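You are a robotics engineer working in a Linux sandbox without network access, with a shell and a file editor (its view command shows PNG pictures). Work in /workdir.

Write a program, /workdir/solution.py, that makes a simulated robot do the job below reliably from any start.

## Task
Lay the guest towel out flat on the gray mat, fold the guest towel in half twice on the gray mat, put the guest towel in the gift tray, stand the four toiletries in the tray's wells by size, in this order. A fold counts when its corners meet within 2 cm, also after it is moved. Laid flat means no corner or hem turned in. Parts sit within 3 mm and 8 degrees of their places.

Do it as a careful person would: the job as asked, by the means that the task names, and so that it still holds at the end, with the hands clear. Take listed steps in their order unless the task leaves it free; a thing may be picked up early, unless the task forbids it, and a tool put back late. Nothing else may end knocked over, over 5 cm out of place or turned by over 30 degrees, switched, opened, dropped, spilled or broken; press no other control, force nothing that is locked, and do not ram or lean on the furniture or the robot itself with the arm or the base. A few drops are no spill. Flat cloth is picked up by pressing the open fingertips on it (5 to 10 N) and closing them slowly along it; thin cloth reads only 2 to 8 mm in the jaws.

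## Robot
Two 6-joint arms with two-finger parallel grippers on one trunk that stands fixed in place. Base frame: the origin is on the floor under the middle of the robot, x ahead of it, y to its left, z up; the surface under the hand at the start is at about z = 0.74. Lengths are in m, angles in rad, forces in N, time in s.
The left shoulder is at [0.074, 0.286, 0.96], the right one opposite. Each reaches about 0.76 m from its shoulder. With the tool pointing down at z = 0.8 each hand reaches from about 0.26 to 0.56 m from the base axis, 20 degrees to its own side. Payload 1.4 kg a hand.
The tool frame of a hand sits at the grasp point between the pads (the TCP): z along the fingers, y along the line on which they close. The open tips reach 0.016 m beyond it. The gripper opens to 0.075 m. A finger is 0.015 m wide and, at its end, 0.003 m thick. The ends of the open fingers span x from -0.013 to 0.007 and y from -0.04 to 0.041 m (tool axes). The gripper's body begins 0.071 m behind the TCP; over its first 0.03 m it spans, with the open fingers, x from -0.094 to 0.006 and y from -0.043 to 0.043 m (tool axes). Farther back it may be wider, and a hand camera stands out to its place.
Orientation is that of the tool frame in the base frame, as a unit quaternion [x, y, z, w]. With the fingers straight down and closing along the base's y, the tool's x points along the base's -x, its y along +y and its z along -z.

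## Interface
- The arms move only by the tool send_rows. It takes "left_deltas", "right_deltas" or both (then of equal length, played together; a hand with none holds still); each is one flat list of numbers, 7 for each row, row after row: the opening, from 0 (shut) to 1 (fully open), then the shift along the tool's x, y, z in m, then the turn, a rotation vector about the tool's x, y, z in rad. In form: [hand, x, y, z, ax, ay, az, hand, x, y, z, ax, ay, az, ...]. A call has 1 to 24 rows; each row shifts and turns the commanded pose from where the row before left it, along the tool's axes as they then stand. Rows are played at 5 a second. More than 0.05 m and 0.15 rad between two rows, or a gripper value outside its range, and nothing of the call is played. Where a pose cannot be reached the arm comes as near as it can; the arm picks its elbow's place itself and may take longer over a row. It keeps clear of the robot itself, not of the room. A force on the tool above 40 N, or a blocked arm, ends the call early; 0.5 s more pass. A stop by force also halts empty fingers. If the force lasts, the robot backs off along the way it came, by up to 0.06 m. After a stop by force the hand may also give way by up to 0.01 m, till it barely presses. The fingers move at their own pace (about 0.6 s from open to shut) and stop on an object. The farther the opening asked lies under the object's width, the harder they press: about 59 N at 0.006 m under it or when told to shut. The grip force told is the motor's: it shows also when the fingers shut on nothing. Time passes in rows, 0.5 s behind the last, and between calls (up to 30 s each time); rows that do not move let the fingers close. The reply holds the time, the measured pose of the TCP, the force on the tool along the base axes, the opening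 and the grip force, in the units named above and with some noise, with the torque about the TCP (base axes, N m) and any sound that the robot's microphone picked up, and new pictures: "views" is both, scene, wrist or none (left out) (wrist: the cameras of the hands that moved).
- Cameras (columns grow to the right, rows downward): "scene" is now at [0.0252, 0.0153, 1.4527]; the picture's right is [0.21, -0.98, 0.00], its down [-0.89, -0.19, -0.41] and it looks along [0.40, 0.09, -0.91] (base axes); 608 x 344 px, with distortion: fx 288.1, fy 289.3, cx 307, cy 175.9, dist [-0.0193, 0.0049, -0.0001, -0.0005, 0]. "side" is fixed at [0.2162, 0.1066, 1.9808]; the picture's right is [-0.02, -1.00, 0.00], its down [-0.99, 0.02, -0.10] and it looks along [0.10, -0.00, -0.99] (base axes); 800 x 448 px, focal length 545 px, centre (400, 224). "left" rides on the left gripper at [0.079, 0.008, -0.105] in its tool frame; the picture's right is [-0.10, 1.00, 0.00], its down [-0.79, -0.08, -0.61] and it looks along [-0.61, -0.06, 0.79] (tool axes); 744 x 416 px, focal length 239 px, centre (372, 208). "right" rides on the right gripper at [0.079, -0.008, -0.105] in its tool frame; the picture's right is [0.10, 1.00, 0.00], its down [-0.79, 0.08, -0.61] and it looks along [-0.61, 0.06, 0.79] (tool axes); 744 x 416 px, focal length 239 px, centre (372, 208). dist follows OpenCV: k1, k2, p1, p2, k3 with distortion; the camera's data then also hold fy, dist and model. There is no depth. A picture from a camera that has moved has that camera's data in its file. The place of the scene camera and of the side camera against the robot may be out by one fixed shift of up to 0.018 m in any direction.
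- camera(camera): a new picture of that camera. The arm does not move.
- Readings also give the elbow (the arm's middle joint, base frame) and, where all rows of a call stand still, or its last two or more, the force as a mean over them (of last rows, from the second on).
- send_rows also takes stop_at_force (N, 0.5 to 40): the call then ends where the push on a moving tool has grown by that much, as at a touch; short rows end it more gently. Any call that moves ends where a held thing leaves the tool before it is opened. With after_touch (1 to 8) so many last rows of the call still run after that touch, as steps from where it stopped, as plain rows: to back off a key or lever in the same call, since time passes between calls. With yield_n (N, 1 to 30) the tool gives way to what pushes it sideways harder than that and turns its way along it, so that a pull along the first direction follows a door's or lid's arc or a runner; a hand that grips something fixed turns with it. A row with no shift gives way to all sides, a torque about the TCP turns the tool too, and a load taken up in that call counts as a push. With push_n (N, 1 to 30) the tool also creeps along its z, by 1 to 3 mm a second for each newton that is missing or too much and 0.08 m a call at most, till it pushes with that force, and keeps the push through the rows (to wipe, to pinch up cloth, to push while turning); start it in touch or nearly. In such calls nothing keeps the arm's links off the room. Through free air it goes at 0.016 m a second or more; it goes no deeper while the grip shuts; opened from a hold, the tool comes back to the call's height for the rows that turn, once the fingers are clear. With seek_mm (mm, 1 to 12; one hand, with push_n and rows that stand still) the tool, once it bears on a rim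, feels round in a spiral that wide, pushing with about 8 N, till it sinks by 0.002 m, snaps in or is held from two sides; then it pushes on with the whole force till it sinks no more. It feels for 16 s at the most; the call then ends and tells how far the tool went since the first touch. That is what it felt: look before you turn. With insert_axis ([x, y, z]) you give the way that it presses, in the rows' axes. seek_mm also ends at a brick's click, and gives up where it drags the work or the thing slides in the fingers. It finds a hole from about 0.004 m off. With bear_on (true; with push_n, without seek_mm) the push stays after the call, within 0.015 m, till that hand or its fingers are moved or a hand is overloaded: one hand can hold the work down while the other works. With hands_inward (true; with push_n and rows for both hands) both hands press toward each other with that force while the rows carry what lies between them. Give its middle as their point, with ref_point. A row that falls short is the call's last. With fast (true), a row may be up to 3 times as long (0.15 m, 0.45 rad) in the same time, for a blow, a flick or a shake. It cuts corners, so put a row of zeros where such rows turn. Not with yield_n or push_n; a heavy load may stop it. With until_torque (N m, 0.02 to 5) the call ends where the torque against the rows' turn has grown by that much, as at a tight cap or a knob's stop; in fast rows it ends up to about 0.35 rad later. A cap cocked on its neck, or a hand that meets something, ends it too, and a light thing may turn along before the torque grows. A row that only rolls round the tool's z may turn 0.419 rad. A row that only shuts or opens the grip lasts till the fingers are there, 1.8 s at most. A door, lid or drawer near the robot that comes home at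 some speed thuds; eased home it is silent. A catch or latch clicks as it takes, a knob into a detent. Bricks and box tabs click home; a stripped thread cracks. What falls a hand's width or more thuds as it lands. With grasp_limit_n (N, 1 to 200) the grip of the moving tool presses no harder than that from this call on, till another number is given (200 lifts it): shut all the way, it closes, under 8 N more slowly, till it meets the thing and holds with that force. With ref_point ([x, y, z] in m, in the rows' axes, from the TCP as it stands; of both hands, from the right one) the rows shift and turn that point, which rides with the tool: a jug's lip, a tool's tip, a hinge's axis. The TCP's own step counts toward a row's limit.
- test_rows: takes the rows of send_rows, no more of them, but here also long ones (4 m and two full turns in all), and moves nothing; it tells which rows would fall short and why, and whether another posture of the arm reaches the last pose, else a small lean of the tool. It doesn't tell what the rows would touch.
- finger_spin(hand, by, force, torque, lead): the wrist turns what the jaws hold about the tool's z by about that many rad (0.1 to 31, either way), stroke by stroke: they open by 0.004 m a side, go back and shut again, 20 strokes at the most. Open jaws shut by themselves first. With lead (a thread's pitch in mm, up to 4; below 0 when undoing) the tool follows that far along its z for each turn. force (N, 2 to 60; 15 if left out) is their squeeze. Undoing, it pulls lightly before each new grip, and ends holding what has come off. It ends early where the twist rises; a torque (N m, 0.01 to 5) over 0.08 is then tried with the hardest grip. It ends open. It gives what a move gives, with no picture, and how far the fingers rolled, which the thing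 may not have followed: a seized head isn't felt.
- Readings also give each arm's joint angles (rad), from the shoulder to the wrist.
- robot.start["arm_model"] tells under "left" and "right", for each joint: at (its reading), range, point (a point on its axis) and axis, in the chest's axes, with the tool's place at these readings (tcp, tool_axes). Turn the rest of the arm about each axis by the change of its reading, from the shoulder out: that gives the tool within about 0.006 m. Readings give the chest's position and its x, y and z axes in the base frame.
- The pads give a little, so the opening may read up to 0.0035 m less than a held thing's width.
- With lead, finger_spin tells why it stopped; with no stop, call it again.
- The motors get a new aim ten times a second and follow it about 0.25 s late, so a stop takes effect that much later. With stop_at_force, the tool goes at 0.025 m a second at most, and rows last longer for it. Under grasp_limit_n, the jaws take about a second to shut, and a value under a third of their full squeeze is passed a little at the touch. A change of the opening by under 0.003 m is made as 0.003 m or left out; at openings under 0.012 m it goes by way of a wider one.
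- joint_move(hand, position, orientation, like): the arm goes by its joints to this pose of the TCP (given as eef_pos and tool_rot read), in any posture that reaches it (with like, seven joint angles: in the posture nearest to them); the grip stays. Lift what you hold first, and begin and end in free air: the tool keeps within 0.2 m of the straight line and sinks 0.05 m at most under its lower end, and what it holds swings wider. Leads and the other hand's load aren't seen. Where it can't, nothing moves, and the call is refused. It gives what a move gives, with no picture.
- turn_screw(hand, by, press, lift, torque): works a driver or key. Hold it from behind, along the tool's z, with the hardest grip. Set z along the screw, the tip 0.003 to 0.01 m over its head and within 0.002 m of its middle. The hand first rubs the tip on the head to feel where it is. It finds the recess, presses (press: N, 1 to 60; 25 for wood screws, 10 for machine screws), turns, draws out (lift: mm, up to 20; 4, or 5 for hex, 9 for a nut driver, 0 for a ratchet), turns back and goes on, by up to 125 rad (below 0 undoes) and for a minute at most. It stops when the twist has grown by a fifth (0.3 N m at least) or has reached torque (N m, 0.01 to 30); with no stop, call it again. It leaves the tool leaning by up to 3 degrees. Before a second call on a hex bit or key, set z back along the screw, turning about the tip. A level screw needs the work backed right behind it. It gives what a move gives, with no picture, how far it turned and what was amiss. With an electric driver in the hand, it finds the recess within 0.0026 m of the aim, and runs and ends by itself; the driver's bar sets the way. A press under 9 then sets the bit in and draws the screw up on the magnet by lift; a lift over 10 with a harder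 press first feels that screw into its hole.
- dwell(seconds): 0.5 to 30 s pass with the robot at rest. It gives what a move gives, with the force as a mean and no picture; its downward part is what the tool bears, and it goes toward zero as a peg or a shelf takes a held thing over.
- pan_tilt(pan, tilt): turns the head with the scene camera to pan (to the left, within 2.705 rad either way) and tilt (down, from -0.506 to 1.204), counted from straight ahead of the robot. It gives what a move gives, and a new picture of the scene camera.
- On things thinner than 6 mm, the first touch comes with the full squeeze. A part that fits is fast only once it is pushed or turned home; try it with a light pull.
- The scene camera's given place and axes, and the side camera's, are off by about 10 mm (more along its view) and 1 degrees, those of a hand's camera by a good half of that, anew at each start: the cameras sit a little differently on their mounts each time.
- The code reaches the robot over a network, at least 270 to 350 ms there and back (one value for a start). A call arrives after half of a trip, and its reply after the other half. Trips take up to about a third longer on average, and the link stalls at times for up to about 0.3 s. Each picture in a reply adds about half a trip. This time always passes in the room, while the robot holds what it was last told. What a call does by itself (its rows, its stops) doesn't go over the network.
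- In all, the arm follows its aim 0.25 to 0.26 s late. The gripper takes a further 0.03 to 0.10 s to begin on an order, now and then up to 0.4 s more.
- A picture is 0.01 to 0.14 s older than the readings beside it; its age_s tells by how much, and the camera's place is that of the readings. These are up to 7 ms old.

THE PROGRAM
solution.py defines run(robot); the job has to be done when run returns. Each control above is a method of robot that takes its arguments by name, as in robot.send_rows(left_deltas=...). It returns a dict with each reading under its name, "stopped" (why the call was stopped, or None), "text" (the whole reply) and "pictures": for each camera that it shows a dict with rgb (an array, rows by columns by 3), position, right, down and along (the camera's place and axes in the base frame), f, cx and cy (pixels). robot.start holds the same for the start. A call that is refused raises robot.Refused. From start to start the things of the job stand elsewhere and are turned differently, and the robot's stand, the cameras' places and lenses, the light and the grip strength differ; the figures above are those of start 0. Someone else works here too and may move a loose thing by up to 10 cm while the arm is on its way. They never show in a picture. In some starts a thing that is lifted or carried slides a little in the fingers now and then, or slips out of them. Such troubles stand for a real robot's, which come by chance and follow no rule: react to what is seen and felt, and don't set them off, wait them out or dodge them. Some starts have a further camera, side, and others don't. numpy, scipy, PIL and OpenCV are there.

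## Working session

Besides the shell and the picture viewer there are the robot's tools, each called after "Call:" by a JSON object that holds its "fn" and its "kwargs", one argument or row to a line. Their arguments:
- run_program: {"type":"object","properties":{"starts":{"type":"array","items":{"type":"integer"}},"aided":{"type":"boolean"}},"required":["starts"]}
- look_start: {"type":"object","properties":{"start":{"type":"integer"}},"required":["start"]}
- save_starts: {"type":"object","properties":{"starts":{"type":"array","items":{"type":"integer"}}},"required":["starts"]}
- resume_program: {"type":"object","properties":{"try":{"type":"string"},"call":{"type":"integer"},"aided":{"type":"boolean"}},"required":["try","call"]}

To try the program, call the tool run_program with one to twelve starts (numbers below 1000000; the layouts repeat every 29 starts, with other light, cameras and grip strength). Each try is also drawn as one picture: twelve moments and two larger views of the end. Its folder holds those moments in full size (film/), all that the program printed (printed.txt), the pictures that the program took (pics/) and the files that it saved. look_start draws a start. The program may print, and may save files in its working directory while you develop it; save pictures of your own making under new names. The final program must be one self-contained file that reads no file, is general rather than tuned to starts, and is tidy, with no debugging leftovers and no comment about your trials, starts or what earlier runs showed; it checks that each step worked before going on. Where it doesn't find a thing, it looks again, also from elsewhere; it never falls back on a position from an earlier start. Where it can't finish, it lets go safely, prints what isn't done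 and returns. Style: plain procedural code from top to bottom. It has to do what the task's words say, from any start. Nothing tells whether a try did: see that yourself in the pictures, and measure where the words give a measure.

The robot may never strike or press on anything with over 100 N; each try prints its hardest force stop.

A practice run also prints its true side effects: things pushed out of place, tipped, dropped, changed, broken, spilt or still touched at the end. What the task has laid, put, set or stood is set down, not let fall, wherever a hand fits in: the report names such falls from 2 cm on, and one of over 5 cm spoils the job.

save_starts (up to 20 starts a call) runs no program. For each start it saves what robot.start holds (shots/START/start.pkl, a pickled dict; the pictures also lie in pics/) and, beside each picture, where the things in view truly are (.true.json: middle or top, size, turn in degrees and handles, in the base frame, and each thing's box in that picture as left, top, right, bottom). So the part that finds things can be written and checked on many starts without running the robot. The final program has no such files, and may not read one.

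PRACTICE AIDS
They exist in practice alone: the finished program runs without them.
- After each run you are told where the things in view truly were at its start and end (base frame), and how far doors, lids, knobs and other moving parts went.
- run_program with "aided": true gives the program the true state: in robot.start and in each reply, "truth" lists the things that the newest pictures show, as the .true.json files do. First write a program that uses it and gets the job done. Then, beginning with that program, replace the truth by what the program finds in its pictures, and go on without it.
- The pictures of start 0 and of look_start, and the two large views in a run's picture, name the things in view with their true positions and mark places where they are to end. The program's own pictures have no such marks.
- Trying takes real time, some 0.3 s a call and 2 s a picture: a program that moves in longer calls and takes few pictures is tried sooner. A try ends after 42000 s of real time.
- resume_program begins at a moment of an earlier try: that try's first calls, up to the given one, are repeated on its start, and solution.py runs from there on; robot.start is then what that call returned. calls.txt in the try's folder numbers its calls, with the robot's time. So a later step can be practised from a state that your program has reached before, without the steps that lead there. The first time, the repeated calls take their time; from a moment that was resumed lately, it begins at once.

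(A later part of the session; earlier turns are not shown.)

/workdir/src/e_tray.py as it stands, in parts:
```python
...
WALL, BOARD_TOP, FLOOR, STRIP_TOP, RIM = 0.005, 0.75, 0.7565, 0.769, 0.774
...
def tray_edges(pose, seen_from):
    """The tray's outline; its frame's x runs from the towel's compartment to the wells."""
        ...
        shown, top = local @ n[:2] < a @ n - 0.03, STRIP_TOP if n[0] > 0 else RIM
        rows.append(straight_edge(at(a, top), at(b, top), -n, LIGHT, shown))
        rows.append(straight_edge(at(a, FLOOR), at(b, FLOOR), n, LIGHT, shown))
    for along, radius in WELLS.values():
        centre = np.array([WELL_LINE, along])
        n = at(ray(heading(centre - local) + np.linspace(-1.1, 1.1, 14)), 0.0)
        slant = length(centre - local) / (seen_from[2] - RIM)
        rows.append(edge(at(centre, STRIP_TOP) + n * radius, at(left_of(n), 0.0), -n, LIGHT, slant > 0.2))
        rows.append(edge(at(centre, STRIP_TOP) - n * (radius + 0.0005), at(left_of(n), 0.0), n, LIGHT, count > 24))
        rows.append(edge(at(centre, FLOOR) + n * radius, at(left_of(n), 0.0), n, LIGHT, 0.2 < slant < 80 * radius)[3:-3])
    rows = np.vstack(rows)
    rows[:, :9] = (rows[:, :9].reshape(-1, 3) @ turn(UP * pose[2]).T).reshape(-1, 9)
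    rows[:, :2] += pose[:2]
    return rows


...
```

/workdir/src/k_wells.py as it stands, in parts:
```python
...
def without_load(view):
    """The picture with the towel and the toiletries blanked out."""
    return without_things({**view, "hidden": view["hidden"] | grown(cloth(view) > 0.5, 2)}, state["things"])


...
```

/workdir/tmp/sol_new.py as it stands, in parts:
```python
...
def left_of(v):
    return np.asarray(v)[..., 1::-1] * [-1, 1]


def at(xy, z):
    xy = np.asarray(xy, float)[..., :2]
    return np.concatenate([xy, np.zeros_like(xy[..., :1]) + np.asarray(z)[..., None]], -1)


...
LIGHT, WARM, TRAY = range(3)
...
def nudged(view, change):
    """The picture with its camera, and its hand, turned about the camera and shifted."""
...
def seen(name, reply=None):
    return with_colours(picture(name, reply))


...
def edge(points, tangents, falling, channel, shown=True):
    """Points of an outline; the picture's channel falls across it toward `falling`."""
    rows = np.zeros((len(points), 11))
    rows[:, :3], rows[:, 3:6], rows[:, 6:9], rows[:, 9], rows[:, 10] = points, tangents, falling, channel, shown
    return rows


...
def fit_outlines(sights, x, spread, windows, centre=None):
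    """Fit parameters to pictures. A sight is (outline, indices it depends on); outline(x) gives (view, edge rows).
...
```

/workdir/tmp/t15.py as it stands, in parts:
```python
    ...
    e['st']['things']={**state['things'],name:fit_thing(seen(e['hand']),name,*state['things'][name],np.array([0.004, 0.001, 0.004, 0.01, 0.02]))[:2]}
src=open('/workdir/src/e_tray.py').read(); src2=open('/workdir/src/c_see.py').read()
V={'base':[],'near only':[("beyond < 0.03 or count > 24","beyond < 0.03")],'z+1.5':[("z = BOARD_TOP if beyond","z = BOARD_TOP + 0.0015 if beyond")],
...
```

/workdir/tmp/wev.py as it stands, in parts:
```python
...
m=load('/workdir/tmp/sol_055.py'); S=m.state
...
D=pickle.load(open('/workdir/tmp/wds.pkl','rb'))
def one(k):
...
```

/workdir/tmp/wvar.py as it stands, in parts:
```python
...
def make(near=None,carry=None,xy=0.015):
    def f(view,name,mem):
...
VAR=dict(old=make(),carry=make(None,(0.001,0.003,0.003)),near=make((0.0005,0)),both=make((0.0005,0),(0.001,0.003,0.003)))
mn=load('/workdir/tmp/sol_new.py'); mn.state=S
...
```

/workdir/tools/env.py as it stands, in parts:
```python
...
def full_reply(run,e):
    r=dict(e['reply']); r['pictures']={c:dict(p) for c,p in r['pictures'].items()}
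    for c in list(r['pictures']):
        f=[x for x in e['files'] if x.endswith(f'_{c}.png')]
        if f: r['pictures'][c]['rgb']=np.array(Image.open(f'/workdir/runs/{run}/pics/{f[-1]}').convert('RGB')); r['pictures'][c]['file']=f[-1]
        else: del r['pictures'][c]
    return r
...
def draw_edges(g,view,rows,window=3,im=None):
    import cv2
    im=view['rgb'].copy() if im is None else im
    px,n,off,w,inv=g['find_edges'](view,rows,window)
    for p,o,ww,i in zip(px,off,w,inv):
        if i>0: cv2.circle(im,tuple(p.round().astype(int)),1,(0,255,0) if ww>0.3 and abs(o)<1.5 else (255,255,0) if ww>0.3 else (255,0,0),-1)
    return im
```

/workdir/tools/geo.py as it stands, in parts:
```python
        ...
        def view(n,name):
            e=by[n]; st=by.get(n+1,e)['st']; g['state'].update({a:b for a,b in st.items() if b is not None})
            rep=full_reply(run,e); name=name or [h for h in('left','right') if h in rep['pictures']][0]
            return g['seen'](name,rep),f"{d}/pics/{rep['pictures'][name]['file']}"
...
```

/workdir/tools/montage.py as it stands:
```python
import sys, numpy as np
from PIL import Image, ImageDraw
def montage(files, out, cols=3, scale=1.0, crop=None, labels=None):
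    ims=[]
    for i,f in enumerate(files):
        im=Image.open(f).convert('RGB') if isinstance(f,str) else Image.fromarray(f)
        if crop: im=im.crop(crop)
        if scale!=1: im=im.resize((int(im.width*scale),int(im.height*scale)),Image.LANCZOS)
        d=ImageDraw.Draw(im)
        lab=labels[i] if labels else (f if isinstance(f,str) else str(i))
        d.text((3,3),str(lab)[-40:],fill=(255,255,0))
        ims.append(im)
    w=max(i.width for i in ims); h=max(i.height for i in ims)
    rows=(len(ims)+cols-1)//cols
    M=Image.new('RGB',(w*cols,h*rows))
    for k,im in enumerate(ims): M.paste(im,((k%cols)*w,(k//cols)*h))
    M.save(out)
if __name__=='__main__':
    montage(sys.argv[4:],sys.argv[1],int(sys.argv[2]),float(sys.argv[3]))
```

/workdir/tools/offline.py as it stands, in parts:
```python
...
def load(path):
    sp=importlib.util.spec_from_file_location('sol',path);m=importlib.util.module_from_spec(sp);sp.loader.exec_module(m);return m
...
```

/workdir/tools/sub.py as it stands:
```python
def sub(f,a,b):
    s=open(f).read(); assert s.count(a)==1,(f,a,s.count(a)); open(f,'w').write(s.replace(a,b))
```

```bash
cd /workdir && cat > tmp/wl.py <<'E'
import sys; sys.argv=sys.argv[:1]; __name__='x'
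exec(open('/workdir/tmp/wev.py').read())
A=np.load('/workdir/tmp/wev_new.npy'); print(A[np.isnan(A[:,3])]); k=int(A[np.isnan(A[:,3])][0,0]); print(D[k]['run'],D[k]['name'])
real=mn.fit_outlines; rat={'old':[],'new':[]}
def spy(f,key):
    def g(*a,**k):
        x,c=f(*a,**k); rat[key].append((c[0,1]/c[0,0],c[0,1])); return x,c
    return g
mn.fit_outlines=spy(mn.fit_outlines,'new'); m.fit_outlines=spy(m.fit_outlines,'old'); VAR={v:VAR[v] for v in('old','new')}
one(k); print(rat)
w=D[k]['views'][0]; S.clear(); S.update(copy.deepcopy(w['e']['st'])); S['reply']=env.full_reply(D[k]['run'],w['e']); S['things'][D[k]['name']]=w['held']; view=m.without_load(m.seen(D[k]['hand']))
ims=[]
for M in (m,mn):
    def sight(x): return M.nudged(view,np.array([x[4],x[5],0,0,0,-x[3]])),M.tray_edges(x[:3],view['p'])
    x,c=M.fit_outlines([(sight,range(6))],np.append(S['tray'],[0,0,0]),[0.015,0.015,0.05,0.005,0.012,0.012],(16,11,8,5,3,2)); print(x,c)
    ims.append(env.draw_edges(vars(M),*sight(x)))
env.montage(ims,'/workdir/tmp/m1.png',1,2)
rat={'old':[],'new':[]}
for j in range(len(D)): one(j)
for v in rat: print(v,np.percentile(np.array(rat[v]),[0,2,10,50],axis=0).T)
E
python tmp/wl.py
```

```text
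[[33.  0. 59. nan nan nan  1.]]
036_start4713 pot
{'old': [(np.float64(0.880580401904881), np.float64(88.0580401904881)), (np.float64(0.8099561508458394), np.float64(63.176579765975475)), (np.float64(0.814612348541254), np.float64(66.79821258038282)), (np.float64(0.792142560458686), np.float64(65.74783251807094)), (np.float64(0.8330834032317926), np.float64(71.64517267793417))], 'new': [(np.float64(0.344802297112024), np.float64(45.51390321878716)), (np.float64(0.7029065792747867), np.float64(76.61681714095175)), (np.float64(0.7468222461979498), np.float64(82.15044708177447)), (np.float64(0.7529669467098358), np.float64(85.83823192492127)), (np.float64(0.6978728565615866), np.float64(73.97452279552817))]}
[ 0.4998  0.038   4.7043 -0.0073  0.0066 -0.013 ] [[100.     88.058]]
[ 0.4996  0.0382  4.7023 -0.0084  0.006  -0.0072] [[132.      45.5139]]
old [[  0.7058   0.7311   0.7883   0.9274]
 [ 38.      53.5568  75.1312 149.736 ]]
new [[  0.3448   0.7047   0.7599   0.8908]
 [ 45.5139  64.7413  88.426  164.8236]]
```

View /workdir/tmp/m1.png

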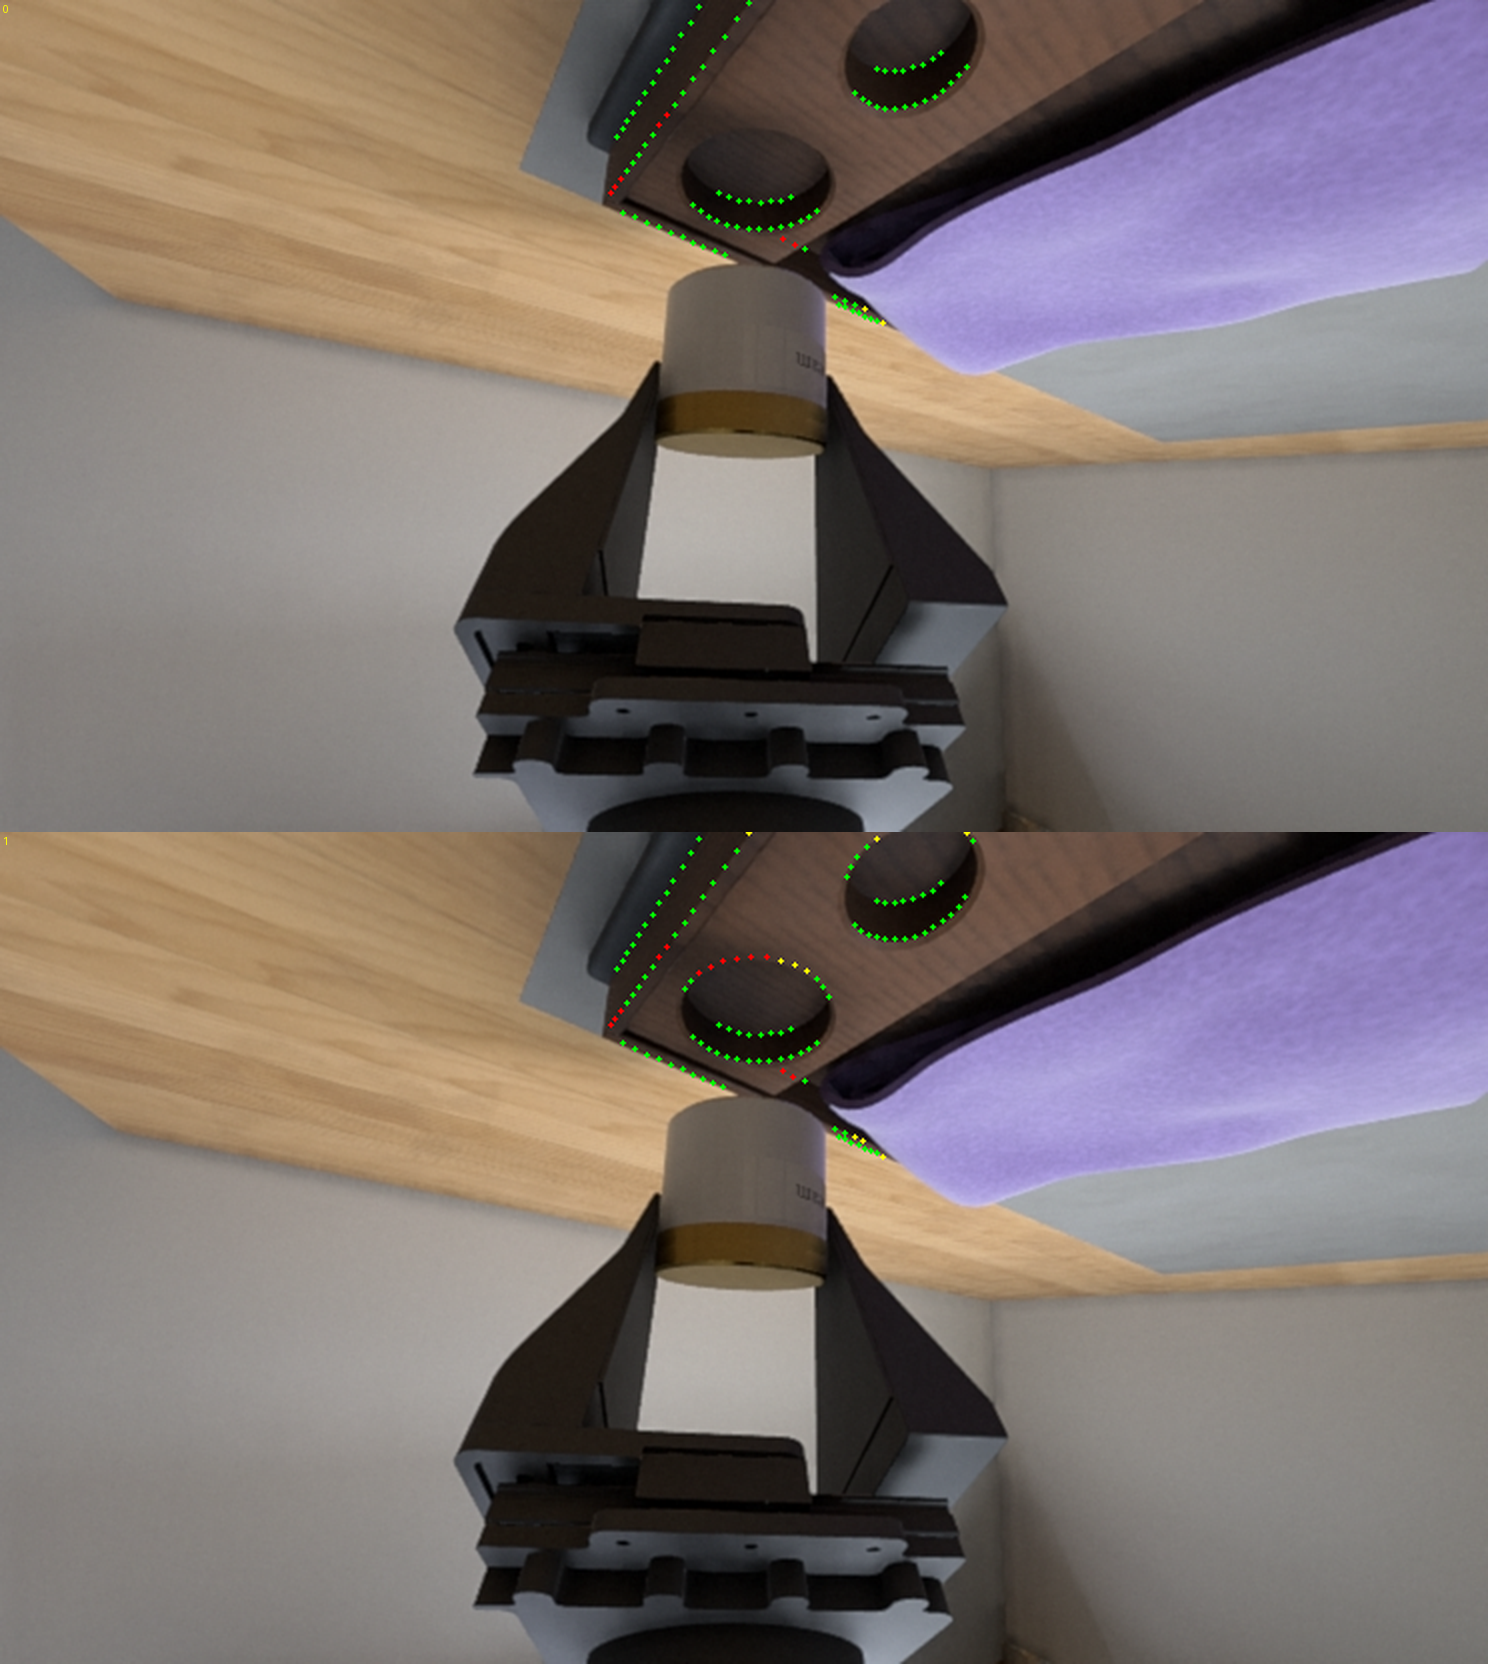

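```bash
cd /workdir && cat >> tmp/wvar.py <<'E'
VAR.update(tray=make((0.0005,2),(0.001,0.003,0.003)),tray0=make((0.0005,2)),carry2=make(None,(0.002,0.005,0.005)),carry3=make(None,(0.0005,0.0015,0.0015)))
E
OMP_NUM_THREADS=1 OPENBLAS_NUM_THREADS=1 python tmp/wev.py old carry carry2 carry3 tray tray0; python tmp/v57.py carry carry2 tray tray0 | tail -30
```

```text
old high 58 lost 0 mean [ 0.85 -0.39 -1.27] sd [1.07 0.76 1.08] r50/90/98/max [1.2 2.5 3.4 4.7]
old low 130 lost 0 mean [ 0.15 -0.18 -0.92] sd [0.86 0.67 1.22] r50/90/98/max [0.8 1.8 2.6 3. ]
carry high 58 lost 0 mean [ 0.85 -0.39 -1.27] sd [1.07 0.76 1.08] r50/90/98/max [1.2 2.5 3.4 4.7]
carry low 130 lost 0 mean [ 0.19 -0.2  -0.9 ] sd [0.79 0.66 1.27] r50/90/98/max [0.8 1.7 2.1 2.7]
carry2 high 58 lost 0 mean [ 0.85 -0.39 -1.27] sd [1.07 0.76 1.08] r50/90/98/max [1.2 2.5 3.4 4.7]
carry2 low 130 lost 0 mean [ 0.19 -0.2  -0.91] sd [0.8  0.66 1.28] r50/90/98/max [0.8 1.7 2.1 2.7]
carry3 high 58 lost 0 mean [ 0.85 -0.39 -1.27] sd [1.07 0.76 1.08] r50/90/98/max [1.2 2.5 3.4 4.7]
carry3 low 130 lost 0 mean [ 0.16 -0.2  -0.82] sd [0.8  0.67 1.31] r50/90/98/max [0.8 1.6 2.1 2.7]
tray high 58 lost 0 mean [ 0.66 -0.36 -1.35] sd [1.19 0.75 1.26] r50/90/98/max [1.2 2.5 3.5 4.7]
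tray low 125 lost 5 mean [ 0.11 -0.15 -1.07] sd [0.85 0.64 1.34] r50/90/98/max [0.8 1.6 2.4 3.5]
tray0 high 58 lost 0 mean [ 0.66 -0.36 -1.35] sd [1.19 0.75 1.26] r50/90/98/max [1.2 2.5 3.5 4.7]
tray0 low 127 lost 3 mean [ 0.16 -0.14 -1.26] sd [0.87 0.65 1.35] r50/90/98/max [0.8 1.8 2.3 3.5]
571 carry -4.5 +1.3 54.2 | carry2 -4.5 +1.3 54.2 | tray -6.4 +0.7 55.5 | tray0 -6.4 +0.7 55.5
572 carry +4.4 -0.1 20.7 | carry2 +4.4 -0.2 20.7 | tray +2.1 -0.5 22.4 | tray0 +1.6 -0.6 22.7
573 carry -7.5 +1.7 20.1 | carry2 -7.9 +1.6 20.4 | tray -7.5 +2.1 20.6 | tray0 -6.9 +1.3 19.9
574 carry -7.8 +1.1 24.4 | carry2 -8.2 +1.0 24.7 | tray -8.2 +1.2 24.9 | tray0 -7.9 +0.9 24.4
576 carry -8.3 -0.2 22.4 | carry2 -9.1 -0.5 23.0 | tray -8.7 -0.6 22.8 | tray0 -8.5 -0.6 22.4
577 carry -10.2 +1.3 24.0 | carry2 -10.7 +1.2 24.4 | tray -10.4 +1.4 24.4 | tray0 -10.1 +1.2 24.0
578 carry -10.3 -0.2 23.7 | carry2 -10.8 -0.5 24.1 | tray -10.0 -0.4 23.7 | tray0 -10.0 -0.3 23.4
611 carry -2.0 +4.9 59.1 | carry2 -2.0 +4.9 59.1 | tray -1.7 +5.0 58.8 | tray0 -1.7 +5.0 58.8
612 carry -1.5 +1.9 17.7 | carry2 -1.0 +2.0 17.5 | tray -0.9 +1.9 17.3 | tray0 -0.6 +1.4 17.3
613 carry -8.4 -1.9 21.4 | carry2 -7.4 -1.7 20.9 | tray -7.2 -1.3 20.7 | tray0 -6.6 -2.4 20.5
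615 carry -5.7 +0.0 23.5 | carry2 -3.8 -0.1 22.4 | tray -5.1 -0.3 23.0 | tray0 -4.8 -0.7 22.9
616 carry -13.5 -1.2 20.9 | carry2 -13.1 -1.0 20.7 | tray -12.7 -1.0 20.4 | tray0 -12.0 -2.0 20.1
617 carry -9.0 +2.2 26.3 | carry2 -9.2 +2.1 26.5 | tray -8.9 +2.0 26.1 | tray0 -9.0 +2.0 26.3
618 carry -9.7 -0.2 22.3 | carry2 -10.5 -0.6 22.8 | tray -9.6 -0.4 22.2 | tray0 -9.2 -1.1 22.0
651 carry +0.5 +5.0 58.8 | carry2 +0.5 +5.0 58.8 | tray +0.4 +5.0 59.1 | tray0 +0.4 +5.0 59.1
652 carry -4.1 +3.0 18.8 | carry2 -2.1 +3.1 17.6 | tray -3.6 +3.3 18.6 | tray0 -3.2 +2.7 18.3
653 carry -7.6 -0.6 20.4 | carry2 -5.1 -0.5 18.9 | tray -6.4 -0.5 19.8 | tray0 -6.0 -1.1 19.5
655 carry -6.7 -2.1 21.9 | carry2 -4.0 -2.1 20.2 | tray -5.7 -2.4 21.3 | tray0 -5.6 -2.5 21.2
656 carry -11.6 -0.4 21.5 | carry2 -10.4 +0.2 20.9 | tray -10.5 +0.3 21.0 | tray0 -10.3 +0.1 20.8
658 carry -10.6 -0.4 22.7 | carry2 -10.2 -0.2 22.5 | tray -10.0 +0.0 22.4 | tray0 -9.8 -0.2 22.1
688 carry -2.6 +3.8 58.6 | carry2 -2.6 +3.8 58.6 | tray -4.0 +3.2 59.5 | tray0 -4.0 +3.2 59.5
689 carry +0.4 +2.6 17.8 | carry2 +0.6 +2.8 17.7 | tray -2.1 +2.1 19.4 | tray0 -2.0 +1.8 19.2
690 carry -9.0 -0.2 22.3 | carry2 -7.4 -0.2 21.4 | tray -9.0 +0.0 22.6 | tray0 -8.2 -0.7 21.8
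692 carry -7.4 -0.2 22.7 | carry2 -6.6 -0.1 22.3 | tray -8.2 -0.4 23.3 | tray0 -8.0 -0.8 23.0
693 carry -9.3 +1.4 22.4 | carry2 -8.3 +1.4 21.8 | tray -10.2 +1.0 23.0 | tray0 -10.3 +1.2 22.9
733 carry -0.9 +4.9 57.9 | carry2 -0.9 +4.9 57.9 | tray -1.2 +4.9 58.3 | tray0 -1.2 +4.9 58.3
734 carry -1.5 +2.5 18.2 | carry2 -0.0 +2.5 17.4 | tray -0.9 +2.4 18.0 | tray0 -0.4 +1.7 17.8
735 carry -11.3 -2.5 18.5 | carry2 -9.2 -2.2 17.4 | tray -9.5 -1.9 17.7 | tray0 -8.6 -3.1 17.1
736 carry -7.0 +0.4 25.2 | carry2 -6.5 +0.7 25.0 | tray -6.3 +0.5 24.9 | tray0 -6.0 +0.2 24.7
738 carry -6.5 -0.4 22.5 | carry2 -4.7 -0.4 21.4 | tray -6.1 -0.6 22.3 | tray0 -5.9 -0.9 22.2
```

```bash
cd /workdir && python - <<'E'
import sys; sys.path.insert(0,'tools')
from sub import sub
sub('src/e_tray.py','''        rows.append(edge(at(centre, STRIP_TOP) - n * (radius + 0.0005), at(left_of(n), 0.0), n, LIGHT, count > 24))
''','')
E
awk '$2>744 && $2<812' runs/055_start10156/calls.txt | tr '\n' ';'; echo; cat src/f_hand.py; sed -n '/^def take(/,/^def [a-z_]*(/p;/^def slip_out/,/^def [a-z_]*(/p;/^def clamp/,/^def [a-z_]*(/p' src/h_cloth.py
```

```text
303 746.4 s send_rows;304 749.4 s send_rows;305 749.8 s camera;306 753.5 s send_rows;307 756.8 s send_rows;308 757.1 s camera;309 757.7 s camera;310 761.5 s send_rows;311 763.2 s send_rows;312 765.6 s send_rows;313 768.0 s send_rows;314 771.1 s send_rows;315 775.2 s send_rows;316 777.4 s send_rows;317 780.6 s send_rows;318 786.0 s send_rows;319 786.3 s camera;320 788.1 s send_rows;321 791.2 s send_rows;322 793.6 s send_rows;323 796.1 s send_rows;324 799.3 s send_rows;325 803.4 s send_rows;326 803.7 s camera;327 808.0 s send_rows;328 811.9 s send_rows;


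# ---------------------------------------------------------------- room for the hands

PLATE_EDGE, PLATE_TOP, PLATE_HALF = 0.16, 0.875, 0.45
SAFE, ROLL = 0.875, 1.95
EASES = np.stack(np.meshgrid([0, 0.12, -0.12, 0.25, -0.25, 0.45, -0.45, 0.7, -0.7], np.arange(-18, 19) * 0.08,
                             np.arange(-18, 19) * 0.08), -1).reshape(-1, 3)


def grip_axes(angles):
    """Tool axes from yaw, cant (the fingers lean along their closing line) and tilt (they lean toward the yaw)."""
    return Rotation.from_euler("ZXY", np.asarray(angles, float) * [1, 1, -1] + [0, 0, np.pi]).as_matrix()


def grip_angles(R):
    yaw, cant, rest = Rotation.from_matrix(R).as_euler("ZXY")
    return np.array([yaw, cant, wrap(np.pi - rest)])


def box_points(low, high, count):
    grid = np.stack(np.meshgrid(*[np.linspace(a, b, n) for a, b, n in zip(low, high, count)], indexing="ij"), -1)
    return grid[((grid == low) | (grid == high)).any(-1)]


def hand_points(hand, jaw):
    """Points on the fingers, the gripper's body, the camera and the wrist, in the tool frame."""
    along = np.linspace(0.15, 1, 6)[:, None, None]
    base = box_points([-0.06, 0, -0.06], [0.013, 0.026, -0.06], (4, 2, 1))
    tip = np.column_stack([np.interp(base[:, 0], [-0.06, 0.013], [-0.007, 0.007]), base[:, 1] / 8, np.full(len(base), TIP)])
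    finger = np.vstack([(tip + along * (base - tip)).reshape(-1, 3), [-0.09, 0.028, -0.06]]) + [0, jaw / 2, 0]
    camera = box_points([-0.012, -0.012, -0.018], [0.018, 0.012, 0.012], (2, 2, 2)) @ turn([0, 0.66, 0])
    camera = np.vstack([camera, np.outer([0.3, 0.6], [-0.09, 0, 0.02])]) + [0.088, 0.009 * SIDE[hand], -0.116]
    ring = at(ray(np.arange(8) * np.pi / 4) * 0.04, 0.0) + WRIST * [1, 1, 0]
    return np.vstack([finger, finger * [1, -1, 1], box_points([-0.097, -0.046, -0.105], [0.009, 0.046, -0.069], (5, 5, 2)),
                      camera, ring - UP * 0.13, ring - UP * 0.17, ring - UP * 0.21])


def clearance(points, without=()):
    """How far points are from the table, the robot's plate and all that stands on the table."""
    x, z = points[..., 0], points[..., 2]
    gap = np.minimum(z - MAT_TOP, np.maximum(x - PLATE_EDGE, np.maximum(z - PLATE_TOP, np.abs(points[..., 1]) - PLATE_HALF)))
    for name, (pose, half, rounding, top) in state["solids"].items():
        low = z < top + 0.02
        if name not in without and low.any():
            beside = box_distance(in_frame(points[low], pose), half) - rounding - state["berth"] * (rounding > 0)
            gap[low] = np.minimum(gap[low], np.maximum(beside, z[low] - top))
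    return gap


def shortfall(hand, tips, axes, jaw=0.0, without=()):
    """By how much fingertip poses miss the arm's reach or the room that the hand needs; zero where they don't."""
    places = tips - axes[..., 2] * TIP
    lack = np.maximum(1 - reach_margin(hand, places, axes) / 0.09, 0)
    tried = np.argsort(lack, kind="stable")[:np.clip((lack == 0).sum(), 12, 300)]
    points = hand_points(hand, jaw)
    room = clearance(places[tried, None] + points @ axes[tried].transpose(0, 2, 1), without)
    lack += 20
    lack[tried] += np.maximum(np.minimum(0.007, (TIP - points[:, 2]) * 0.1) - room, 0).max(-1) / 0.003 - 20
    return np.where(lack < 1e-9, 0.0, lack)


def cheapest(options, cost, lack_of):
    """The cheapest option that lacks nothing, and its cost; failing that, the nearest one, at a cost above 10."""
    best = None, np.inf
    for part in filter(len, np.split(np.argsort(cost), [1, 40, 300, 1200, 4000])):
        lack = lack_of(options[part])
        price = np.where(lack > 0, 10 + lack + 0.1 * cost[part], cost[part])
        if price.min() < best[1]:
            best = options[part[price.argmin()]], price.min()
        if best[1] < 10:
            break
    return best


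def eased(hand, tip, wish, jaw=0.0, without=()):
    """The angles nearest to the wished ones that reach and room allow at a fingertip place, and their cost."""
    yaw = bearing(hand, tip) + np.clip(wrap(wish[0] - bearing(hand, tip)), -ROLL, ROLL)
    options = np.array([yaw, wish[1], wish[2]]) + EASES
    cost = length(EASES * [1.2, 0.45, 1]) + 5 * (np.abs(options[:, 1]) > 1.45)
    return cheapest(options, cost, lambda angles: shortfall(hand, tip, grip_axes(angles), jaw, without))


def tip_step(tip, R, jaw=None, rows=1):
    return step(np.asarray(tip) - R[:, 2] * TIP, R, jaw, rows)


def air_step(hand, tip, wish, jaw=None, rows=1):
    angles = eased(hand, tip, wish, state["jaw"][hand] if jaw is None else jaw)[0]
    return tip_step(tip, grip_axes(angles), jaw, rows)


def aimed_tip(hand):
    p, R = state["aim"][hand]
    return p + R[:, 2] * TIP


def unwound(hand, tip, angles):
    """The angles with the yaw as the wrist has to turn to it."""
    return np.array([bearing(hand, tip) + wrap(angles[0] - bearing(hand, tip)), angles[1], angles[2]])


def aimed_angles(hand):
    return unwound(hand, aimed_tip(hand), grip_angles(state["aim"][hand][1]))


def sweep(hand, start, end, count):
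    """Evenly spaced places from one to another that keep round the arm's own base."""
    run = np.linspace(0, 1, count + 1)
    turned, out = (a + (b - a) * run for a, b in zip(*[(bearing(hand, p), length(p[:2] - arm_base(hand))) for p in (start, end)]))
    return at(arm_base(hand) + ray(turned) * out[:, None], start[2] + (end[2] - start[2]) * run)


def way(hand, tip, wish, jaw=None):
    """A path over everything on the table to a fingertip place."""
    start, first, last = aimed_tip(hand), aimed_angles(hand), unwound(hand, tip, wish)
    near = length(tip[:2] - start[:2]) < 0.04 and abs(last[0] - first[0]) < 0.3
    places = sweep(hand, *(at(p, max(p[2], 0 if near else SAFE)) for p in (start, tip)), 4)
    path = [air_step(hand, place, first + (last - first) * k / 4, jaw if k == 4 else None) for k, place in enumerate(places)]
    return path + [air_step(hand, tip, wish, jaw)]


def travel(goals, jaw=None, views=None):
    """Take hands to their goals (fingertip place and wished angles) by way of a safe height."""
    rest = [step(rows=3 if views else 1)]
    there = move({h: way(h, np.asarray(tip, float), wish, jaw) + rest for h, (tip, wish) in goals.items()}, 0.09, views)
    for hand in goals:
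        (p, R), (sent_p, sent_R) = reading(hand), state["sent"][hand]
        if length(p - sent_p) > 0.014 or length(turn_vector(R @ sent_R.T)) > 0.05:
            state["sent"][hand], state["aim"][hand] = (p, R), measured(hand)
    return there


def park(hands):
    """Take hands out of the way and of the head's view: together, and where that fails, one after the other."""
    for group in [hands] + [[hand] for hand in hands] * 2:
        away = [h for h in group if length(state["aim"][h][0] - PARK[h][0]) > 0.03]
        if away:
            travel({h: (PARK[h][0] - UP * TIP, grip_angles(PARK[h][1])) for h in away}, JAW)


def peek_pose(hand, eye, target):
    """The fingertip place and angles with which a hand's camera shows a target from a place, and their cost."""
    eye = at(eye, max(eye[2], (PLATE_TOP + 0.05) * (eye[0] < PLATE_EDGE + 0.06)))
    angles = np.stack(np.meshgrid(bearing(hand, eye) + np.linspace(-1.9, 1.9, 27), np.linspace(-0.9, 0.9, 7),
                                  np.linspace(-0.6, 1.0, 17)), -1).reshape(-1, 3)
    axes = grip_axes(angles)
    sight = (target - eye) @ axes
    tips = eye - axes @ [0.079, 0.008 * SIDE[hand], -0.105 - TIP]
    ahead, aside = np.arctan2(-sight[:, 0], sight[:, 2]), np.abs(sight[:, 1] / length(sight))
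    cost = 8 * np.maximum(np.abs(ahead - 0.5) - 0.28, 0) + 2 * aside ** 2 + 8 * ramp(ahead, 0.3, 0.45) * np.maximum(aside - 0.08, 0)
    cost += np.abs(angles - aimed_angles(hand) * [1, 0, 0]) @ [0.1, 0.5, 0.2]
    cost += 20 * (tips[:, 2] - np.abs(axes[:, 2, 1]) * JAW / 2 < target[2] + 0.028)
    best, price = cheapest(np.arange(len(cost)), cost, lambda k: shortfall(hand, tips[k], axes[k], JAW))
    return (tips[best], angles[best]), price
def clamp(edge_at, inward, side, depth=DEPTH, layers=1, play=0.3, floor=MAT_TOP):
    """A grip on an edge: one fingertip pins the cloth, on this side of the yaw, and the other scoops the edge up."""
    rise = LAYER * layers
    return dict(spot=edge_at + inward * depth, inward=inward, side=side, depth=depth, layers=layers, rise=rise, floor=floor,
                yaw=heading(inward) - side * np.pi / 2, tilt=0.0, play=play, kind="clamp", jaw=min(depth + 0.01 + 0.6 * rise, JAW))


def landing(edge_at, inward, side, depth=DEPTH, layers=1, floor=MAT_TOP, play=0.3):
def clamp_pose(grip, jaw, yaw, tilt, lean):
    """The fingertips' middle and the hand's angles when a grip has closed to this opening."""
    jaw = jaw * (grip["kind"] != "nip")
    cant = {"clamp": np.arcsin(grip["rise"] / max(jaw, 0.008 + 1.1 * grip["rise"])), "landing": -0.12, "nip": 0.0}[grip["kind"]] - lean
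    place = grip["spot"] - grip["side"] * left_of(ray(yaw)) * jaw * np.cos(cant)[..., None] / 2
    height = grip["floor"] + grip["rise"] - jaw * np.sin(cant) / 2 + 0.005 * np.abs(np.sin(tilt))
    return at(place, height), np.stack([yaw, grip["side"] * cant, tilt], -1)


def clamp_step(grip, jaw, shift, rows=1):
def take(grips, rim, squeeze=200):
    """Grip the cloth where it lies as the rim tells, scooping deeper with each try; returns whether the hands hold it."""
    park([h for h in HANDS if h not in grips and not holding(h)])
    for least in (0.0022, 0.0016, 0.0012):
        if max(fit_turn(h, grip) for h, grip in grips.items()) > 14:
            return False
        poses = {h: clamp_pose(grip, grip["jaw"], *grip["turn"]) for h, grip in grips.items()}
        if not travel({h: (tip + UP * 0.06, angles) for h, (tip, angles) in poses.items()}, JAW, "wrist"):
            return False
        shifts, over, closing = {}, {}, {}
        for hand, grip in grips.items():
            stack = grip["floor"] + grip["rise"] - ground(grip["spot"])
            shifts[hand] = drift(seen(hand), rim, grip["spot"], 0.06 + 4 * stack, grip["floor"] + grip["rise"])
            log("drift", hand, shifts[hand], grip["turn"], grip["spot"])
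            if shifts[hand] is None or fit_turn(hand, {**grip, "spot": grip["spot"] + shifts[hand]}) > 16:
                return False
            over[hand] = clamp_step(grip, grip["jaw"], at(shifts[hand], 0.007 + 0.65 * stack), 3)
        if not move({h: [leg] for h, leg in over.items()}):
            return False
        settle({h: leg[:2] for h, leg in over.items()}, 0.002, 2)
        for hand, grip in grips.items():
            level = grip["floor"] + grip["rise"]
            press(hand, 6.5, 8 + int((level - ground(grip["spot"])) / 0.004), level + 0.02)
            tip, angles = poses[hand]
            log("down", hand, fingertip(hand) - tip - at(shifts[hand], 0.0), grip_angles(measured(hand)[1]), state["reply"][hand + "_ft_force"])
            out = tip[:2] - arm_base(hand)
            ease = 0.001 - 0.002 * ramp(length(out), 0.22, 0.32) + 0.0015 * (state["reply"][hand + "_ft_force"][2] > 18)
            sunk = aimed_tip(hand) - tip + at(-0.008 * ray(angles[0]) * np.sin(angles[2]), ease)
            give = UP * 0.0025 * (grip["layers"] > 2 and length(out) < 0.38) * np.sin(angles[0] - heading(out)) ** 2
            closing[hand] = [clamp_step(grip, jaw, sunk + give * ramp(-jaw, -0.05, -0.024))
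                             for jaw in np.arange(grip["jaw"], 0.0085 + grip["rise"], -0.004)]
            closing[hand] += [clamp_step(grip, 0.0, sunk + give + UP * 0.0003 * k) for k in range(4)]
        if grip["kind"] == "nip":
            move({hand: [step(jaw=0.026, rows=8)]}, push_n=8.0, grasp_limit_n=200)
            move({hand: [step(jaw=0.0, rows=3), step(rows=3)]}, views=DEV_VIEWS, grasp_limit_n=squeeze)
        else:
            for part, limit in ((slice(-4), 200), (slice(-4, None), squeeze)):
                move({h: legs[part] for h, legs in closing.items()}, grasp_limit_n=limit)
                if grip["layers"] > 2 and "force" in (state["reply"]["stopped"] or ""):
                    if grip_width(hand) < 0.034:
                        break
                    lift_off(hand)
                    return False
        for hand, grip in grips.items():
            if state["jaw"][hand] > 0 or state["reply"][hand + "_finger_force"] < min(25, 0.6 * squeeze):
                move({hand: [step(jaw=0.0), step(rows=2)]}, grasp_limit_n=squeeze)
                log("squeeze", state["reply"][hand + "_finger_force"])
            log("closed", hand, fingertip(hand) - clamp_pose(grip, 0.004 + grip["rise"], *grip["turn"])[0] - at(shifts[hand], 0.0), grip_width(hand), state["reply"][hand + "_ft_force"])
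            if holding(hand, least):
                grip["spot"] = grip["spot"] + shifts[hand]
            else:
                move({hand: [step(jaw=grip["jaw"], rows=4)]})
                grip["rise"] += 0.0018
        grips = {h: grip for h, grip in grips.items() if not holding(h)}
        if not grips:
            return True
    return False


def carry(tracks, speed=0.035, views=None):
def slip_out(hand, end, drop, slope, widen):
    """Lower the slanted fingers so far, raise the upper one, and draw them out from under the edge that they hold."""
    p, R = state["aim"][hand]
    log("slip", fingertip(hand) - at(end["spot"], end["floor"]), grip_angles(measured(hand)[1]), grip_width(hand))
    jaw = max(grip_width(hand) + widen, 0.028)
    loose = p - UP * drop + R[:, 1] * np.sign(R[2, 1]) * (jaw - grip_width(hand)) / 2
    move({hand: [step(p - UP * drop, rows=3), step(loose, jaw=jaw, rows=3), step(rows=2)]}, views=DEV_VIEWS)
    tw("opened")
    p = loose + at(-end["inward"], slope) * way_out(end, slope)
    move({hand: [step(p, rows=9), air_step(hand, p + R[:, 2] * TIP + UP * 0.05, aimed_angles(hand) * [1, 0.5, 1], jaw + 0.02, 3)]})


def open_hands(hands):
```

```bash
cd /workdir && ls && ls src tools && wc -l src/*.py && cat tools/strip.py
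```

```text
__pycache__
pics
runs
shots
sim
solution.py
src
start0
tmp
tools
src:
a_base.py
b_move.py
c_see.py
d_survey.py
dev.py
e_tray.py
f_hand.py
g_towel.py
h_cloth.py
i_fold.py
i_meet.py
j_things.py
k_wells.py
l_main.py
old
x10.py
x11.py
x12.py
x13.py
x14.py
x15.py
x16.py
x17.py
x18.py
x19.py
x2.py
x20.py
x21.py
x22.py
x23.py
x3.py
x4.py
x5.py
x6.py
x7.py
x8.py
x9.py
xp.py

tools:
ac2.py
acts.py
all1.py
build.sh
c2.py
c4.py
cc.py
chain.py
cl.py
cr.py
cs.py
d4.py
deltas.py
dg.py
dg2.py
ends.py
env.py
ep.py
ep2.py
ev.py
f1.py
f2.py
f2b.py
f2old.py
f3.py
fake.py
fake_resume.py
fl.py
geo.py
gr.py
hz.py
inc.py
injaw.py
kin.py
lay.py
lg.py
lib0.py
lk.py
looks.py
montage.py
obl.py
offline.py
ops.py
ov.py
peeks.py
pf.py
pinches.py
pk.py
plan.py
pool.py
pr.py
pv.py
rd.py
rep.py
servo.py
steps.py
strip.py
sub.py
summ.py
tp.py
tp2.py
tp3.py
tr.py
undef.py
viz.py
wr.py
wt.py
   140 src/a_base.py
   122 src/b_move.py
   229 src/c_see.py
   147 src/d_survey.py
    76 src/dev.py
    87 src/e_tray.py
   155 src/f_hand.py
   210 src/g_towel.py
   644 src/h_cloth.py
   252 src/i_fold.py
    64 src/i_meet.py
   139 src/j_things.py
   349 src/k_wells.py
   201 src/l_main.py
    80 src/x10.py
    23 src/x11.py
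    65 src/x12.py
    52 src/x13.py
    49 src/x14.py
    58 src/x15.py
   100 src/x16.py
    36 src/x17.py
    28 src/x18.py
    40 src/x19.py
   107 src/x2.py
    28 src/x20.py
    28 src/x21.py
    26 src/x22.py
    44 src/x23.py
    63 src/x3.py
    69 src/x4.py
    21 src/x5.py
    33 src/x6.py
    37 src/x7.py
    13 src/x8.py
    25 src/x9.py
    25 src/xp.py
  3865 total
import ast,re,sys
parts='a_base b_move c_see d_survey e_tray f_hand g_towel h_cloth i_fold i_meet j_things k_wells l_main'.split()
s=''.join(open(f'/workdir/src/{p}.py').read() for p in parts)
def rep(a,b,n=1):
    global s
    assert s.count(a)==n,(a,s.count(a)); s=s.replace(a,b)
rep('        if not done: log("MISS")\n','')
rep('        if pushed: tw("after slide")\n','')
rep('            if dev_late(): return to_do\n','')
rep("    state['score']=best[0]\n",'')
rep('; state["expect"] = goal','')
rep('    state["expect"] = end["pose"]\n','',2)
rep('        log("STATE", lies)\n','        print(f"At {state[\'reply\'][\'time_s\']:.0f} s the towel is: {lies}")\n')
s=re.sub(r', (views=)?DEV_(VIEWS|SCENE|BOTH)','',s)
L=s.split('\n'); drop=set()
for n in ast.walk(ast.parse(s)):
    if isinstance(n,ast.Expr) and isinstance(n.value,ast.Call) and isinstance(n.value.func,ast.Name) and n.value.func.id in('log','tw','dev_strip','dev_stack'):
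        assert L[n.lineno-1].strip().startswith(n.value.func.id+'(') and n.end_col_offset==len(L[n.end_lineno-1]),L[n.lineno-1]
        drop|=set(range(n.lineno-1,n.end_lineno))
s='\n'.join(l for k,l in enumerate(L) if k not in drop)
if len(sys.argv)>1: rep('/ 7000, (time.monotonic() - state["began"]) / 36000',f'/ {sys.argv[1]}, (time.monotonic() - state["began"]) / {sys.argv[2]}')
s=re.sub(r'\n+(# -{20})',r'\n\n\n\1',s)
t=ast.parse(s)
open('/workdir/solution.py','w').write(s)
for f in ast.walk(t):
    if isinstance(f,ast.FunctionDef):
        st={n.id for n in ast.walk(f) if isinstance(n,ast.Name) and isinstance(n.ctx,ast.Store)}|{a.arg for a in f.args.args}
        ld={n.id for n in ast.walk(f) if isinstance(n,ast.Name) and isinstance(n.ctx,ast.Load)}
        if st-ld-{'_'}: print('unused in',f.name,st-ld-{'_'})
keys=set(re.findall(r'state\["(\w+)"\]',s))
for k in keys:
    if s.count(f'"{k}"')+s.count(f'{k}=')<2: print('lone key',k)
print(len(s.split('\n')),'lines; longest',max(map(len,s.split('\n'))))
```

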